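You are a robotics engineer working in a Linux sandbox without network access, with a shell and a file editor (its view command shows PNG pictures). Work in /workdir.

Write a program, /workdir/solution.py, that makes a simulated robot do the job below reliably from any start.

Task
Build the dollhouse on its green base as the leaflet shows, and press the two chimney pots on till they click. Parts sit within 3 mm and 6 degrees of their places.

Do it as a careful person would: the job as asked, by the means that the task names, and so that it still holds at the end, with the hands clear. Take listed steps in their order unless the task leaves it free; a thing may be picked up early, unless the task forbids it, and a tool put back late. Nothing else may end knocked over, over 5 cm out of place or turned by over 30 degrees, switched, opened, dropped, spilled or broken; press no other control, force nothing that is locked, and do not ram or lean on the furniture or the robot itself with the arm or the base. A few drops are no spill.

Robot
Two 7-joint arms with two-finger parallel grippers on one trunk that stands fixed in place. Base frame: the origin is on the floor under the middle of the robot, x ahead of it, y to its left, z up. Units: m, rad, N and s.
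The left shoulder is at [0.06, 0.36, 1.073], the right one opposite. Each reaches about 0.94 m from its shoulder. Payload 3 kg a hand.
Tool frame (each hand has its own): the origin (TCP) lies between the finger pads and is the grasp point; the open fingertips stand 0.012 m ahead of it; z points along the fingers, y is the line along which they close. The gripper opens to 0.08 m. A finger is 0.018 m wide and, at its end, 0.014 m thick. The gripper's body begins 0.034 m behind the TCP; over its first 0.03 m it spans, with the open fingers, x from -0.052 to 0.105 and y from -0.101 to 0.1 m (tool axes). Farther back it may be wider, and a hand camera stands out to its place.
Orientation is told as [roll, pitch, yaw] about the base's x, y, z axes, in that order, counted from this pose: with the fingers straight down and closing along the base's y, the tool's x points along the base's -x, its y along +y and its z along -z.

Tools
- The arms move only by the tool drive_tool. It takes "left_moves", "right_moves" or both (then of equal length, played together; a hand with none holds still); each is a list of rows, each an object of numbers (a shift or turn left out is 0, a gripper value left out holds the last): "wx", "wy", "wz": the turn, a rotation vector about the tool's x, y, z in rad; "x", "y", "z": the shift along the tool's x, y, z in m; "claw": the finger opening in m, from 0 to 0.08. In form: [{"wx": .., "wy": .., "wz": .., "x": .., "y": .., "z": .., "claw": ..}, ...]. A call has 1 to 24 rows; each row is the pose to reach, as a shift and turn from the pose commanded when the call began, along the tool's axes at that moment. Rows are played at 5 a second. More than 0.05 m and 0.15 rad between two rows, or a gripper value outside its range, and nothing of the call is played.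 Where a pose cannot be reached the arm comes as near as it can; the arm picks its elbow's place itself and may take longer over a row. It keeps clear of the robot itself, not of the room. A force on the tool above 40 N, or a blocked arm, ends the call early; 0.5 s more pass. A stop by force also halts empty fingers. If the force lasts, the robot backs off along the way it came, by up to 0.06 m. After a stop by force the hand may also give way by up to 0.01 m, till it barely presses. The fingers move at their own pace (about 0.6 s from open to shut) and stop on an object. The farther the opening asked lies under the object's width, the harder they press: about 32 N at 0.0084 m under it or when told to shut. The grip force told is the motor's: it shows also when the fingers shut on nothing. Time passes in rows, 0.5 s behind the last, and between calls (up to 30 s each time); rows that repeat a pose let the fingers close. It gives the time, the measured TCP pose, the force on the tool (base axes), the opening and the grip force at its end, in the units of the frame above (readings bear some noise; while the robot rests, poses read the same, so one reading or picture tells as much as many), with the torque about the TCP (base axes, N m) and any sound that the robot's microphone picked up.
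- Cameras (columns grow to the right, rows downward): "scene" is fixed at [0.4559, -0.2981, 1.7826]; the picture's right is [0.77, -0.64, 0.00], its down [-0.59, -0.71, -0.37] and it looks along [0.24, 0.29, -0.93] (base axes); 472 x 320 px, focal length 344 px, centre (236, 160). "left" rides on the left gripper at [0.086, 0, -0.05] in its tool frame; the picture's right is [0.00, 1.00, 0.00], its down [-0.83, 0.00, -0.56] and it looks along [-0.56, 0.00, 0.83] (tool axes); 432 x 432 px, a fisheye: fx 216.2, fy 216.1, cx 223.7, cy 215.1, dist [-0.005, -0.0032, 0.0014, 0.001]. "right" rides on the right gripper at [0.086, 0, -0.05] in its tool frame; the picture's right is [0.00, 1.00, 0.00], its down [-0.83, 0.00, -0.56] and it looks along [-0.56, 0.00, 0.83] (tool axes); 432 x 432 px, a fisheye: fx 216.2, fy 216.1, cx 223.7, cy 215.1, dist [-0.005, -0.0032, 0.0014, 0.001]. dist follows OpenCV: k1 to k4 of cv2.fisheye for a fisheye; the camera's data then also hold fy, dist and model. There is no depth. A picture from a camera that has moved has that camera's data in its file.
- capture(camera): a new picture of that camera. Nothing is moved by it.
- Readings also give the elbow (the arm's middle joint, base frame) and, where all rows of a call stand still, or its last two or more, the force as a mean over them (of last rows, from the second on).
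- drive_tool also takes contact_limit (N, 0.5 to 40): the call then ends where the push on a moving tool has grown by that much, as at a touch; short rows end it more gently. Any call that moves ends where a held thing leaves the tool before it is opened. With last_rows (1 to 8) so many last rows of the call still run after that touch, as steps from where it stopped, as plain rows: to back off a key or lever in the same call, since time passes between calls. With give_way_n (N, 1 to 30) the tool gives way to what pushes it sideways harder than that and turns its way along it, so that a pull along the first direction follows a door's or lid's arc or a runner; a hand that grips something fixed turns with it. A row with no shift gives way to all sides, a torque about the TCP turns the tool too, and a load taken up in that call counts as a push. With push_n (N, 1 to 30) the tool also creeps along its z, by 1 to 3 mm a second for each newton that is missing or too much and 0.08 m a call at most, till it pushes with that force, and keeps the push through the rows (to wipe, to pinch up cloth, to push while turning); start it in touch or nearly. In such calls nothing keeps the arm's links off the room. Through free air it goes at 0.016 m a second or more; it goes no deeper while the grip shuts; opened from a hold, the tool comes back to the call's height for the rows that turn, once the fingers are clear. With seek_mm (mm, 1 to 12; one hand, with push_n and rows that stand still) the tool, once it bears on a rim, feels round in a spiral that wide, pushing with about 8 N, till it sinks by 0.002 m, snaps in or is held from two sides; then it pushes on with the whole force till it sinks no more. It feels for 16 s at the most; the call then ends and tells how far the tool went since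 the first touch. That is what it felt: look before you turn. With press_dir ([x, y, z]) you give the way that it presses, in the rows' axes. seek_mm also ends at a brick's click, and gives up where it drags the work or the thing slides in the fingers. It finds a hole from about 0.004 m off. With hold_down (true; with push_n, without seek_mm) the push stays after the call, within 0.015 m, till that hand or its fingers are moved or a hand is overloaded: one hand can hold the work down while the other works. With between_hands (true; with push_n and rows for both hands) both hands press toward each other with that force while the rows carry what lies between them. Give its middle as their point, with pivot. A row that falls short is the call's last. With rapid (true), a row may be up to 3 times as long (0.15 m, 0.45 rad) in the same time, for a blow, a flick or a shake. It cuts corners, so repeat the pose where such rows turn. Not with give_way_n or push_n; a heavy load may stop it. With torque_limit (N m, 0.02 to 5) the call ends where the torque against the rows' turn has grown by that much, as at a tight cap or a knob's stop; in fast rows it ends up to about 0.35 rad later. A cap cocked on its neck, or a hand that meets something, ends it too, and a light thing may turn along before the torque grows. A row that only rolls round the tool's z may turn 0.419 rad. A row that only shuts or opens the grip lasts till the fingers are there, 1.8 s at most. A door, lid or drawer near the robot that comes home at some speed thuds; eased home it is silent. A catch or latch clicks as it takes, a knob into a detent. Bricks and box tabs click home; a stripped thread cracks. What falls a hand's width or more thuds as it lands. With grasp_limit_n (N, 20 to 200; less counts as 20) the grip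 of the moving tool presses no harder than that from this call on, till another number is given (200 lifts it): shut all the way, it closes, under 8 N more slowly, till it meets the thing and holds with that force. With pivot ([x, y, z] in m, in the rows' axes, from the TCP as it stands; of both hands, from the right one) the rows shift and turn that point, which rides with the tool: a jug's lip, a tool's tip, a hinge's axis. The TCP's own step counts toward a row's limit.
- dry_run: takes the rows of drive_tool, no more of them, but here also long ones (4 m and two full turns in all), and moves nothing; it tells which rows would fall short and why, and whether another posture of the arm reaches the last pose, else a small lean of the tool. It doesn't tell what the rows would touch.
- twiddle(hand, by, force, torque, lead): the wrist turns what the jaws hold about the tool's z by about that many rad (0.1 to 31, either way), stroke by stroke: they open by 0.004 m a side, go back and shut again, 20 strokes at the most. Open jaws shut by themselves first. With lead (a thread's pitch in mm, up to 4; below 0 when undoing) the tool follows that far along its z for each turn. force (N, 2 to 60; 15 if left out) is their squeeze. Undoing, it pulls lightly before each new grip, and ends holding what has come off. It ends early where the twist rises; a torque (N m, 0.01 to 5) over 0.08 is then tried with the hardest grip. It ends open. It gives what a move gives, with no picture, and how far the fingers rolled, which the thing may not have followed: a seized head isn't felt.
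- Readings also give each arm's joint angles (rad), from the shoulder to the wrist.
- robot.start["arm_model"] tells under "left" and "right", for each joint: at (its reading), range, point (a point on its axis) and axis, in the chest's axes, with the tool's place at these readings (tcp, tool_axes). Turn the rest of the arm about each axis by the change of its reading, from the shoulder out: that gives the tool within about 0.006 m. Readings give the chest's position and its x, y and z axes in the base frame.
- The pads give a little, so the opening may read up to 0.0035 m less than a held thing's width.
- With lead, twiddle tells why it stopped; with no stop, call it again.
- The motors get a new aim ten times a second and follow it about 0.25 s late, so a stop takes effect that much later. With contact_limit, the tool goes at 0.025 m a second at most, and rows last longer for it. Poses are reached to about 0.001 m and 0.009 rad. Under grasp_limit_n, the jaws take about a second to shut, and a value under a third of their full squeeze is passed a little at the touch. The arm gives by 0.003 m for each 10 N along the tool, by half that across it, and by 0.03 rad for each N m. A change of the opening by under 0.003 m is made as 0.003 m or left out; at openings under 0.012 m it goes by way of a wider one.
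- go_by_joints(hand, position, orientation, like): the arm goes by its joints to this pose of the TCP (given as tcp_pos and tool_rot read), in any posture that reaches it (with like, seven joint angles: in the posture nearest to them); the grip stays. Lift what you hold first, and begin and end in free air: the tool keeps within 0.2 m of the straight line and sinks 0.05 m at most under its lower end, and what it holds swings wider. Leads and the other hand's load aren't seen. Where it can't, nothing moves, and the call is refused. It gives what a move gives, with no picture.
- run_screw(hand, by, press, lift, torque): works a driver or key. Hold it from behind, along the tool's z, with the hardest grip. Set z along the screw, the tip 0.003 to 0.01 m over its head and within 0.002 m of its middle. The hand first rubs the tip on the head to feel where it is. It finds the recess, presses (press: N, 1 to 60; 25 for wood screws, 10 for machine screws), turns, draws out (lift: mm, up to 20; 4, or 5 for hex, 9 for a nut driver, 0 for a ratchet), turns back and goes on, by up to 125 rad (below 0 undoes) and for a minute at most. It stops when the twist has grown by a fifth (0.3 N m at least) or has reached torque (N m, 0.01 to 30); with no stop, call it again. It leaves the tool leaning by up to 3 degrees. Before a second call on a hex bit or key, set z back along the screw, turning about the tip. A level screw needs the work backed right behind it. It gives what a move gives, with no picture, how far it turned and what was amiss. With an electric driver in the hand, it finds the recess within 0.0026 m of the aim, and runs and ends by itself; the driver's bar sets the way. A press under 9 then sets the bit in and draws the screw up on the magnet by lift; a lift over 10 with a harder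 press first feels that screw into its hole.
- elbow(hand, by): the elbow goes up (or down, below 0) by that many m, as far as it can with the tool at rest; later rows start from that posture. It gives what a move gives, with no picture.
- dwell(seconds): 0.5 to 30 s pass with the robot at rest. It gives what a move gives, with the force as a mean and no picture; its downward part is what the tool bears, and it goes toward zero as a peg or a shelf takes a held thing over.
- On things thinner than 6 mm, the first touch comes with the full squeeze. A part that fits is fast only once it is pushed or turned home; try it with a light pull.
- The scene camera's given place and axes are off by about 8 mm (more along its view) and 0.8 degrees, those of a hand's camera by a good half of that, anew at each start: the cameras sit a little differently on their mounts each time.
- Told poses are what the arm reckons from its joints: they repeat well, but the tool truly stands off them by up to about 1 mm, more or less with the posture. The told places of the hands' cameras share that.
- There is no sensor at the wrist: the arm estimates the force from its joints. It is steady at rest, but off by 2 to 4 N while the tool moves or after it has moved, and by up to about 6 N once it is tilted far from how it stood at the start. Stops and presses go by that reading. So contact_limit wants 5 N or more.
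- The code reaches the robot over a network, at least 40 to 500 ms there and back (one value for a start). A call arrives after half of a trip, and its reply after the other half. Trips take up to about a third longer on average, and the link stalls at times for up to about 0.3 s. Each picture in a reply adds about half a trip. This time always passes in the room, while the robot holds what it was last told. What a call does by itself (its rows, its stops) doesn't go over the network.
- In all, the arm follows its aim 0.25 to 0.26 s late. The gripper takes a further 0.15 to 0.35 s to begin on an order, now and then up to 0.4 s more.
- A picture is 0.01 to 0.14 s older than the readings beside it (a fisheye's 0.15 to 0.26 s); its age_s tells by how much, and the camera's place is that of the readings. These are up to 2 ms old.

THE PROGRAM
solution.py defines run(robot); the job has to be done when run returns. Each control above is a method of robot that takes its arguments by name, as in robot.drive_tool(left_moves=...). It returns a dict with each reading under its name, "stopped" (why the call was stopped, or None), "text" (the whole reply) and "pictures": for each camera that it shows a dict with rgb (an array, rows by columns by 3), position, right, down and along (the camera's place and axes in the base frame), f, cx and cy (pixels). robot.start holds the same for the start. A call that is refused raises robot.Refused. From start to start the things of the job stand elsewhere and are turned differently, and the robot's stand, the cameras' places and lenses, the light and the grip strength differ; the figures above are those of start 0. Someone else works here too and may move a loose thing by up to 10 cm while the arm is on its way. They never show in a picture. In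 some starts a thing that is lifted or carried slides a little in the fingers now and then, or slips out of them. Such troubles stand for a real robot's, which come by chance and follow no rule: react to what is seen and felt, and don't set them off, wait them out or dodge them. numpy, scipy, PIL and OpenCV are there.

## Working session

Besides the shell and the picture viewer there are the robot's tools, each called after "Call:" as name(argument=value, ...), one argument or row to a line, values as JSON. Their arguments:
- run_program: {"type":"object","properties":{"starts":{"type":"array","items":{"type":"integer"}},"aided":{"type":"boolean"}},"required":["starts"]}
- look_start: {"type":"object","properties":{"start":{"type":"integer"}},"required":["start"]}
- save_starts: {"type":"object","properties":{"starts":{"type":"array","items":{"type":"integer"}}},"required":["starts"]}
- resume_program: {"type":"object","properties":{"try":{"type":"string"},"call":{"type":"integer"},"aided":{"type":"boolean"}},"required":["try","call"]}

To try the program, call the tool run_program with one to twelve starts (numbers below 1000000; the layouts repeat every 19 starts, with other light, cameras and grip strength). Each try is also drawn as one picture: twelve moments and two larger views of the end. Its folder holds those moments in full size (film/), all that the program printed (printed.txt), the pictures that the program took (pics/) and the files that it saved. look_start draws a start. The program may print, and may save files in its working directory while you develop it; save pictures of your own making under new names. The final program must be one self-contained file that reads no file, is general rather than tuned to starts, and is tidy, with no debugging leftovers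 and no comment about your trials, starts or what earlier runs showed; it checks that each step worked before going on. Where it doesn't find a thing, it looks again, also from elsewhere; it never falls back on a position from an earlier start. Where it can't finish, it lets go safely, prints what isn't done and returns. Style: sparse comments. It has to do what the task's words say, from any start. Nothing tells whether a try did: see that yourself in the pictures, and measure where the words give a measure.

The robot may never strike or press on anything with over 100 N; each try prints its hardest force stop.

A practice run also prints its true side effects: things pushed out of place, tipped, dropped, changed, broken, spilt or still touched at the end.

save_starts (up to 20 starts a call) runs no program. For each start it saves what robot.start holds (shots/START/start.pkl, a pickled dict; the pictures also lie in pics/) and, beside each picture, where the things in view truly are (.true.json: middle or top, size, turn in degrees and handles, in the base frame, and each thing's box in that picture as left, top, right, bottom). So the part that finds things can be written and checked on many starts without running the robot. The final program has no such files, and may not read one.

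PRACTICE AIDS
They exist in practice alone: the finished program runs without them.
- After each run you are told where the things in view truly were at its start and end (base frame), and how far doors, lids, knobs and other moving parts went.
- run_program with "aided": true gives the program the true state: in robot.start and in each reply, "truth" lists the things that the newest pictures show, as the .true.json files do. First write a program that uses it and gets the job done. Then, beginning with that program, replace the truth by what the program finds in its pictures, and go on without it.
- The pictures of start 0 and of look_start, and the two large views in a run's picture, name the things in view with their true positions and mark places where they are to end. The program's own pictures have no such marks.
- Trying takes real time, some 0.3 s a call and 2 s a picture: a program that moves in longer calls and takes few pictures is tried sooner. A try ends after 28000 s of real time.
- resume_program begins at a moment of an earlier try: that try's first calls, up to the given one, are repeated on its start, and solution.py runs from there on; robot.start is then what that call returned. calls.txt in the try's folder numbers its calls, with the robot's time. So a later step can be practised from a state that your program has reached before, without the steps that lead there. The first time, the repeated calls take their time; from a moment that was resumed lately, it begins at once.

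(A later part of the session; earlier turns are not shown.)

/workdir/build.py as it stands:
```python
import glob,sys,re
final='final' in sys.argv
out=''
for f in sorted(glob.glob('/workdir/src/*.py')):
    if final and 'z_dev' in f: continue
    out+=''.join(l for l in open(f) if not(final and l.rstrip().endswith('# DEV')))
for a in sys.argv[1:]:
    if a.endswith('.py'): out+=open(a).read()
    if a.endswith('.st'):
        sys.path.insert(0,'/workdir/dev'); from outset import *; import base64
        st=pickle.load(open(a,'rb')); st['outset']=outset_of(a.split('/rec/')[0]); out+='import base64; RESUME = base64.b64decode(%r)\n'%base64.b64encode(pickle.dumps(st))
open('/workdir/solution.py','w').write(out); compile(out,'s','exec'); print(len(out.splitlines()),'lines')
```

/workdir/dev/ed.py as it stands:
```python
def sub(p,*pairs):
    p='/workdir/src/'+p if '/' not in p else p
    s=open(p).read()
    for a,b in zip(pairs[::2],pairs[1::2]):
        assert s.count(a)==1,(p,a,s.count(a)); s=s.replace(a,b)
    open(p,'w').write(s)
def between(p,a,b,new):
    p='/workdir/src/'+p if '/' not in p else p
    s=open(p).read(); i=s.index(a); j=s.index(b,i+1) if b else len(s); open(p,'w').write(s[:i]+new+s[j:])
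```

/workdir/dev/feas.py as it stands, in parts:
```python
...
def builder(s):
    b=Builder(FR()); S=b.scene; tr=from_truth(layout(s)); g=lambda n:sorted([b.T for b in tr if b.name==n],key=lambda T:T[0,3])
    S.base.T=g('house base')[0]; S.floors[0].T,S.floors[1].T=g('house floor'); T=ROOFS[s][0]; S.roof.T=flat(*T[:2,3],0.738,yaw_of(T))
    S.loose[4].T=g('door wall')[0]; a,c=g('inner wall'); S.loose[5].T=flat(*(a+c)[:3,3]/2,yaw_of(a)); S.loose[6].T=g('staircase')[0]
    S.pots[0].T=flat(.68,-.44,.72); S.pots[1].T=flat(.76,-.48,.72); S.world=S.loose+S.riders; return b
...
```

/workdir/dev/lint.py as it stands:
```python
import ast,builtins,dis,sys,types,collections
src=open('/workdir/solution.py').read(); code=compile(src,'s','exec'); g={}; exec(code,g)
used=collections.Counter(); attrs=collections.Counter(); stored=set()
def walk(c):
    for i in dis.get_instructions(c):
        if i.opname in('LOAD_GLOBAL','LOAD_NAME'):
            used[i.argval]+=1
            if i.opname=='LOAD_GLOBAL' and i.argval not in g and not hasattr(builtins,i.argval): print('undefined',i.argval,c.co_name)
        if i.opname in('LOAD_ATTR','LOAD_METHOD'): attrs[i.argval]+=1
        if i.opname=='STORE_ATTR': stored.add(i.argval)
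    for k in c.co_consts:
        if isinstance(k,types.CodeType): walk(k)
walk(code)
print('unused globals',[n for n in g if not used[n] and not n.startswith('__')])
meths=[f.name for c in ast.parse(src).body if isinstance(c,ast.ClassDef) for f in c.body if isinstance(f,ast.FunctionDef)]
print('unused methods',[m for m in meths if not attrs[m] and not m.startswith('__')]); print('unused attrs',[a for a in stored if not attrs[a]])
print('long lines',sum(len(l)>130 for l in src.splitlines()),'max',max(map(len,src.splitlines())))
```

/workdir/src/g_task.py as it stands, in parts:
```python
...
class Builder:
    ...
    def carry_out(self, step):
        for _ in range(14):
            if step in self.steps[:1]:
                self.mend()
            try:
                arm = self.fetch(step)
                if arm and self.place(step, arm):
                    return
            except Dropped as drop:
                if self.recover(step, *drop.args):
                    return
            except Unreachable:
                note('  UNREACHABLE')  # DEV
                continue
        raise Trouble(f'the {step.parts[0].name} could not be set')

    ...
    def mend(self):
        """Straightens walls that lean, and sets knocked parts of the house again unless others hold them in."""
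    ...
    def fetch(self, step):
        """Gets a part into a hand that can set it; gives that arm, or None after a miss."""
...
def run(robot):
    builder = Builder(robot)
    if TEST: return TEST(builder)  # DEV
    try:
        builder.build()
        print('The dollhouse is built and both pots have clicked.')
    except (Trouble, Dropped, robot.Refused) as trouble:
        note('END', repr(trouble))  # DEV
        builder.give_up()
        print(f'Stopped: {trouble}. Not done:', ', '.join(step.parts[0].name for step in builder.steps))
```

View /workdir/runs/032_start1006/film.png

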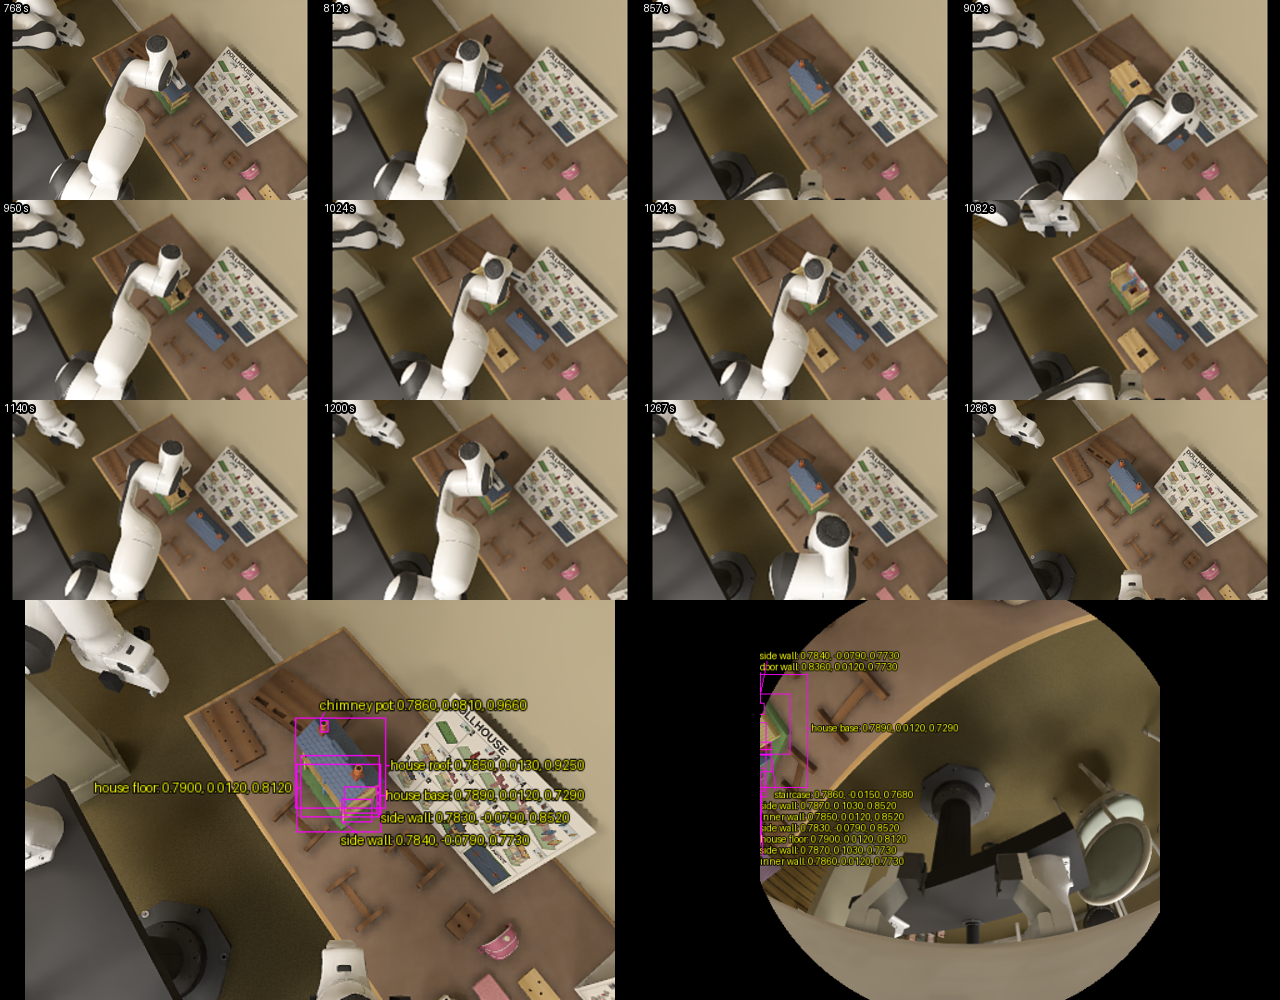

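```bash
cd /workdir && grep -c UNWIND runs/030_start*/log.txt; sed -n 60,125p runs/030_start1008/log.txt | cut -c1-150 | grep -v -E 'guess|dry'; python build.py runs/030_start1008/rec/drop115.st; sed -n 110,120p runs/030_start1008/calls.txt | cut -c1-150
```

```text
runs/030_start1000/log.txt:0
runs/030_start1001/log.txt:0
runs/030_start1002/log.txt:3
runs/030_start1003/log.txt:0
runs/030_start1004/log.txt:0
runs/030_start1005/log.txt:0
runs/030_start1006/log.txt:0
runs/030_start1007/log.txt:0
runs/030_start1008/log.txt:1
runs/030_start1009/log.txt:0
runs/030_start1010/log.txt:0
runs/030_start1011/log.txt:1
  247 c106 v34 #### step 4 cpu 63
  247 c106 v34 == side wall left lean 10 cost 1.8
  252 c108 v35 see short rack 0.79/581 [1.0 0.3 0.2|2 -1 -2]
  257 c111 v36 see short rack 0.71/499 [0.3 -0.3 0.2|-2 1 1]
  260 c112 v36   grip 8.0 [-0.5 1.2 0.4|-4 -5 -0]
  264 c114 v36   STOP stopped in row 13 (left hand): the held thing left the tool [-0.5  0.9 -0.2]
  264 c114 v36   TEXT heard: thud
  264 c114 v36 DROP 16 side wall hand [ 0.714 -0.025  0.918] rest [0.629 0.241 0.769]
  294 c125 v40   root base 0.57/994 [-1.2 0.3 -0.3|3 -1 -3]
  294 c125 v40   root floor 0.85/413 [-0.0 0.1 -0.1|-1 1 2]
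  294 c125 v40   root floor 0.82/664 [-0.5 -0.5 -0.0|0 1 0]
  294 c125 v40   root roof 0.80/365 [-0.2 -0.1 0.3|-3 -0 2]
  294 c125 v40   near door wall 0.40/218 0.72 [0.1 1.2 -0.0|-108 -0 1]
  294 c125 v40   KNOCKED door wall
  294 c125 v40   near staircase 0.53/259 0.55 [-0.1 0.2 -0.7|10 2 12]
  294 c125 v40   track side wall 0.79 [0.759 0.007 0.782] up [-0.26 -0.97  0.01]
  294 c125 v40   root base 0.77/600 [-0.1 -0.4 -0.4|1 -0 2]
  294 c125 v40   root floor 0.82/664 [-0.0 -0.0 -0.0|-0 -0 0]
  294 c125 v40 
  328 c126 v40 == side wall left lean 21 cost 2.2 w8 skew [0. 0. 0.]
  336 c129 v41 see side wall 0.76/132 [0.6 -0.5 1.0|-5 -1 0]
  341 c132 v42 see side wall 0.69/151 [-0.1 -0.7 -1.1|-5 2 -1]
  344 c133 v42   grip 7.4 [0.9 0.0 -1.0|-2 -0 -0]
  346 c134 v42   HANDOVER to right cost 0.3 [ 0.    -0.008  0.056] [ 0.    0.26 -0.97]
  354 c137 v43 see side wall 0.62/99 [-0.1 0.0 -0.2|11 0 -5] held 0.62/100 [0.8 0.4 -0.4|2 -7 -0]
  362 c139 v44 see side wall 0.84/88 [0.2 -0.7 -0.6|-6 -2 2] held 0.83/88 [1.4 -0.4 -0.9|-1 -1 2]
  369 c141 v45 see side wall 0.79/108 [0.1 0.0 0.1|-0 -0 0] held 0.80/108 [0.6 -0.7 -0.9|1 -2 2]
  374 c142 v45   grip 8.0 [-0.1 0.2 -1.0|-1 2 -0]
  378 c145 v46   given held 0.70/110 [1.1 -0.4 -0.7|1 -2 2]
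  393 c149 v47 see base 0.56/268 [0.4 -0.4 0.1|-1 0 1] held 0.79/77 [1.1 0.5 -1.3|-1 -2 3]
  404 c153 v48 see base 0.53/356 [0.3 -0.1 0.0|-3 0 -1] held 0.77/63 [1.0 0.5 -1.3|0 -2 1]
  404 c153 v48   off [-0.8 -0.1 11.0|8 -3 5]
  406 c155 v49 see base 0.56/347 [-0.0 0.3 -0.2|1 1 -0] held 0.75/59 [1.2 0.4 -1.1|0 -2 1]
  406 c155 v49   off [0.4 0.5 10.8|-1 1 -4]
  409 c157 v50 see base 0.52/356 [0.2 -0.4 -0.1|-2 -1 -1] held 0.76/63 [1.1 0.7 -1.1|1 -2 2]
  409 c157 v50   off [-0.3 -0.2 10.6|1 2 -3]
  412 c158 v50   height 1.2 [ 0.6 -2.   4.4]
  416 c161 v51 see base 0.60/418 [-0.3 0.1 -0.1|3 1 2]
  416 c161 v51   check 0.79 [0.0 0.6 -0.0|6 0 0]
  442 c171 v55   root base 0.64/1393 [0.4 1.3 0.6|2 -0 -1]
  442 c171 v55   root floor 0.79/740 [0.9 0.7 0.4|-2 1 -0]
  442 c171 v55   near door wall 0.43/276 0.75 [-0.1 0.7 0.2|-109 3 1]
  442 c171 v55   KNOCKED door wall
  442 c171 v55 #### step 5 cpu 124
  442 c171 v55 == side wall left lean 0 cost 1.1
  459 c174 v56 see short rack 0.77/686 [0.1 -0.0 0.1|1 0 -1]
  463 c177 v57 see short rack 0.69/675 [-0.1 -0.1 -0.1|-0 2 1]
  466 c178 v57   grip 8.0 [-0.9 0.0 0.2|-5 -3 -3]
  471 c181 v58 see base 0.54/354 [0.3 -0.7 -0.2|-3 -1 1] held 0.73/95 [-1.1 0.6 0.9|2 -6 1]
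  480 c185 v59 see base 0.56/288 [0.4 0.2 -0.2|-3 -2 4] held 0.62/68 [-1.4 0.8 0.9|1 -6 2]
  480 c185 v59   off [-0.9 -0.1 11.9|2 2 1]
  482 c187 v60 see base 0.56/290 [0.0 -0.3 -0.1|-1 1 -1] held 0.61/69 [-1.4 0.7 0.9|1 -6 1]
  482 c187 v60   off [-0.2 0.2 11.0|2 2 3]
  485 c188 v60   height 0.3 [-0.1 -0.2  2.1]
  489 c191 v61 see base 0.56/484 [-0.1 -0.2 -0.0|3 5 -2]
  489 c191 v61   check 0.75 [0.1 1.2 0.4|11 -1 -1]
  489 c191 v61 #### step 6 cpu 127
  489 c191 v61 == inner wall left lean 5 cost 0.9
2265 lines
110 257.0 s drive_tool
111 257.2 s capture
112 259.6 s drive_tool
113 261.3 s drive_tool
114 264.5 s drive_tool
115 266.4 s drive_tool
116 271.3 s drive_tool
117 276.6 s drive_tool
118 276.8 s capture
119 279.8 s drive_tool
120 280.0 s capture
```

Call:
resume_program(
  try="030_start1008",
  call=115,
)

```text
start 1008: the program ran to its end; ended at 1038 s after 327 calls; force stops 0; side effects: none; picture: runs/033_start1008/film.png
truly, at the start (base frame, m): house base middle [0.813, -0.012, 0.729], turned -87.0 degrees; staircase middle [0.891, -0.451, 0.764], turned -126.0 degrees; door wall middle [0.825, 0.273, 0.769], turned -86.0 degrees; toy door middle [0.755, 0.37, 0.756], turned -86.0 degrees; toy window middle [0.759, 0.302, 0.746], turned -86.0 degrees; side wall middle [0.619, 0.43, 0.769], turned 3.0 degrees; inner wall middle [0.621, 0.392, 0.769], turned 3.0 degrees; side wall middle [0.623, 0.354, 0.769], turned 3.0 degrees; house floor middle [0.625, -0.004, 0.742], turned -96.0 degrees; window wall middle [0.875, 0.277, 0.769], turned -86.0 degrees; toy window middle [0.764, 0.235, 0.746], turned -86.0 degrees; toy window middle [0.769, 0.167, 0.746], turned -86.0 degrees; side wall middle [0.625, 0.316, 0.769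], turned 3.0 degrees; inner wall middle [0.627, 0.278, 0.769], turned 3.0 degrees; side wall middle [0.629, 0.24, 0.769], turned 3.0 degrees; house floor middle [0.83, -0.262, 0.742], turned -87.0 degrees
truly, at the end (base frame, m): house base middle [0.753, 0.01, 0.729], turned -97.0 degrees; staircase middle [0.749, -0.016, 0.768], turned -96.0 degrees; door wall middle [0.8, 0.005, 0.773], turned -97.0 degrees; side wall middle [0.762, 0.102, 0.852], turned -7.0 degrees; inner wall middle [0.751, 0.011, 0.852], turned -7.0 degrees; side wall middle [0.74, -0.079, 0.852], turned -7.0 degrees; house floor middle [0.755, 0.011, 0.812], turned -97.0 degrees; window wall middle [0.801, 0.006, 0.852], turned -97.0 degrees; side wall middle [0.762, 0.101, 0.773], turned -7.0 degrees; inner wall middle [0.751, 0.011, 0.773], turned -7.0 degrees; side wall middle [0.739, -0.079, 0.773], turned -7.0 degrees; house floor middle [0.755, 0.011, 0.891], turned -97.0 degrees; house roof middle [0.751, 0.012, 0.925], turned -97.0 degrees; chimney pot middle [0.742, -0.056, 0.966], turned 148.0 degrees; chimney pot middle [0.759, 0.079, 0.966], turned 49.0 degrees; wall holder middle [0.624, 0.332, 0.727], turned -87.0 degrees
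The dollhouse is built and both pots have clicked.
```

```bash
cd /workdir && cut -c1-170 runs/033_start1008/log.txt | grep -v -E 'dry|guess' | head -70; grep -E 'DROP|LEAN|NUDGE|RECHECK|UNW' runs/033_start1008/log.txt | cut -c1-150
```

```text
  294 c125 v3   root base 0.58/994 [-1.2 0.4 -0.2|3 -1 -4]
  294 c125 v3   root floor 0.85/413 [-0.0 0.2 -0.1|-1 1 2]
  294 c125 v3   root floor 0.82/665 [-0.5 -0.4 -0.1|0 1 0]
  294 c125 v3   root roof 0.80/365 [-0.1 -0.1 0.2|-2 -0 1]
  294 c125 v3   near door wall 0.42/219 0.73 [0.1 1.2 -0.2|-110 -0 1]
  294 c125 v3   KNOCKED door wall
  294 c125 v3   near staircase 0.52/239 0.53 [-0.2 0.1 -1.1|8 5 14]
  294 c125 v3   track side wall 0.81 [0.759 0.007 0.782] up [0.26 0.97 0.  ]
  294 c125 v3   root base 0.64/883 [-0.0 0.0 -0.0|0 0 -0]
  294 c125 v3   root floor 0.82/665 [-0.0 -0.0 0.0|0 -0 0]
  294 c125 v3   near door wall 0.43/203 0.78 [0.1 1.2 -0.1|-109 -0 1]
  294 c125 v3   KNOCKED door wall
  294 c125 v3 
  294 c125 v3 #### step 4 cpu 25
  294 c125 v3   NUDGE door wall right [ 1.  -0.1 -0. ] cost 1.4
  358 c139 v7   root base 0.69/1021 [1.0 0.8 1.0|-16 1 2]
  358 c139 v7   root floor 0.78/743 [1.1 0.6 0.5|-3 1 -1]
  358 c139 v7   near staircase 0.62/179 0.62 [0.1 -0.6 -1.4|30 -7 12]
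  358 c139 v7 == side wall left lean 21 cost 2.2 w8 skew [0. 0. 0.]
  374 c141 v8 see side wall 0.74/133 [1.1 -0.7 -3.1|-5 -12 -6]
  379 c144 v9 see side wall 0.68/148 [-0.0 -1.2 -0.8|1 10 -2]
  382 c145 v9   grip 7.4 [0.3 -0.2 -1.9|-0 1 10]
  384 c146 v9   HANDOVER to right cost 0.3 [ 0.    -0.008  0.056] [ 0.    0.26 -0.97]
  392 c149 v10 see side wall 0.62/97 [-0.1 0.0 0.2|-7 1 -6] held 0.62/100 [-0.1 0.4 -1.1|1 3 -0]
  400 c151 v11 see side wall 0.81/89 [0.0 -0.3 -1.1|5 0 2] held 0.80/75 [0.5 -0.4 -1.6|-1 -0 1]
  406 c153 v12 see side wall 0.80/120 [0.2 0.0 0.0|0 -2 1] held 0.81/120 [0.2 -0.4 -1.7|-1 -3 1]
  410 c154 v12   grip 8.0 [-0.0 0.3 -1.0|-1 2 2]
  414 c157 v13   given held 0.72/110 [0.8 -0.8 -1.2|2 -2 2]
  429 c161 v14 see base 0.78/261 [-0.4 -1.2 -1.0|14 -1 1] held 0.81/77 [0.9 0.6 -0.9|0 -1 2]
  439 c165 v15 see base 0.70/355 [0.1 -0.4 -0.3|-2 0 -0] held 0.76/62 [0.9 0.5 -0.9|0 -1 1]
  439 c165 v15   off [-0.3 0.5 11.8|-2 3 4]
  442 c167 v16 see base 0.70/350 [0.0 -0.2 -0.3|-1 0 1] held 0.77/63 [0.9 0.7 -0.8|0 -1 2]
  442 c167 v16   off [0.1 -0.1 10.8|4 1 -4]
  445 c168 v16   height 0.8 [-0.4 -0.8  3.2]
  449 c171 v17 see base 0.73/417 [-0.4 0.1 -0.0|1 -1 -3]
  449 c171 v17   check 0.79 [0.0 0.1 -0.4|2 -1 -3]
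  449 c171 v17 #### step 5 cpu 53
  455 c172 v17 == side wall left lean 0 cost 1.1
  459 c174 v18 see short rack 0.78/699 [-0.2 -0.1 -0.0|1 -0 -0]
  463 c177 v19 see short rack 0.69/682 [0.4 -0.2 -0.1|-0 0 1]
  465 c178 v19   grip 8.0 [0.4 1.3 0.4|1 -5 -1]
  471 c181 v20 see base 0.72/353 [1.0 0.8 0.7|1 1 -1] held 0.70/94 [0.0 0.8 0.5|2 -8 1]
  479 c185 v21 see base 0.70/278 [0.5 -0.4 -0.4|-6 -0 2] held 0.62/71 [-0.1 0.9 0.7|1 -8 1]
  479 c185 v21   off [-0.9 -0.6 11.6|7 -0 -5]
  482 c187 v22 see base 0.69/289 [-0.3 0.0 -0.2|-1 -0 0] held 0.62/68 [-0.3 0.5 0.8|1 -8 0]
  482 c187 v22   off [0.3 0.5 11.1|-8 -0 -3]
  485 c188 v22   height -0.1 [ 0.1 -0.5  1.5]
  489 c191 v23 see base 0.68/481 [-0.1 0.4 0.7|4 1 -1]
  489 c191 v23   check 0.75 [-0.0 1.0 0.5|12 1 9]
  489 c191 v23 #### step 6 cpu 55
  489 c191 v23 == inner wall left lean 5 cost 0.9
  493 c193 v24 see short rack 0.79/430 [-0.4 0.3 -0.0|0 -0 -1]
  498 c196 v25 see short rack 0.73/318 [-0.1 -0.1 -0.1|-2 3 -1]
  500 c197 v25   grip 8.0 [0.3 1.0 0.4|3 -2 6]
  506 c200 v26 see base 0.77/414 [-0.4 0.0 0.2|3 -0 -1] held 0.71/89 [0.3 0.7 0.2|1 -3 3]
  514 c204 v27 see base 0.60/601 [0.4 -0.0 -0.1|-3 1 -0] held 0.62/70 [0.2 0.6 0.2|0 -2 2]
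  514 c204 v27   off [-0.6 0.0 10.7|3 -4 0]
  517 c205 v27   height 0.1 [-0.7 -0.1  0.3]
  521 c208 v28 see base 0.67/740 [-0.1 -0.2 0.1|1 -0 -0]
  521 c208 v28   check 0.70 [-0.1 0.9 0.5|13 1 1]
  521 c208 v28 #### step 7 cpu 58
  527 c209 v28 == floor right lean 0 cost 0.0
  532 c211 v29 see floor 0.86/253 [-1.3 -0.6 -0.5|2 -1 -1]
  537 c214 v30 see floor 0.82/290 [0.0 -0.7 0.3|0 0 1]
  540 c215 v30   grip 35.4 [-0.4 0.4 -0.4|-1 2 -6]
  544 c218 v31 see base 0.79/309 [-1.8 -0.3 -0.6|6 -2 1] held 0.80/274 [-0.4 -0.0 0.1|0 0 -5]
  551 c222 v32 see base 0.82/131 [-0.2 -0.1 0.3|-3 -1 -2] held 0.78/274 [-0.3 -0.0 -0.3|2 1 -5]
  551 c222 v32   off [0.5 -0.1 9.8|7 -5 1]
  554 c223 v32   height 0.1 [ 0.4 -1.5  2. ]
  558 c226 v33 see base 0.79/458 [-0.1 0.3 0.1|0 -0 1]
  294 c125 v3   NUDGE door wall right [ 1.  -0.1 -0. ] cost 1.4
  614 c253 v41 DROP 15 window hand [0.76  0.302 0.791] rest [0.759 0.302 0.746]
```

```bash
cd /workdir/dev && cp -r ../src bak7 && python - <<'E'
from ed import *
sub('g_task.py',"""            if step in self.steps[:1]:
                self.mend()
            try:
                arm = self.fetch(step)""","""            try:
                if step in self.steps[:1]:
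                    self.mend()
                arm = self.fetch(step)""",
"""        print(f'Stopped: {trouble}. Not done:', ', '.join(step.parts[0].name for step in builder.steps))""",
"""        print(f'Not finished: {trouble}. Parts still to be set:', ', '.join(step.parts[0].name for step in builder.steps) or 'none')""")
E
cd .. && python build.py final && python dev/lint.py; awk 'length>130{print FILENAME": "FNR": "length}' solution.py; python build.py
```

```text
2150 lines
unused globals ['run']
unused methods []
unused attrs []
long lines 4 max 136
solution.py: 1227: 133
solution.py: 1309: 136
solution.py: 1767: 132
solution.py: 2150: 132
2264 lines
```

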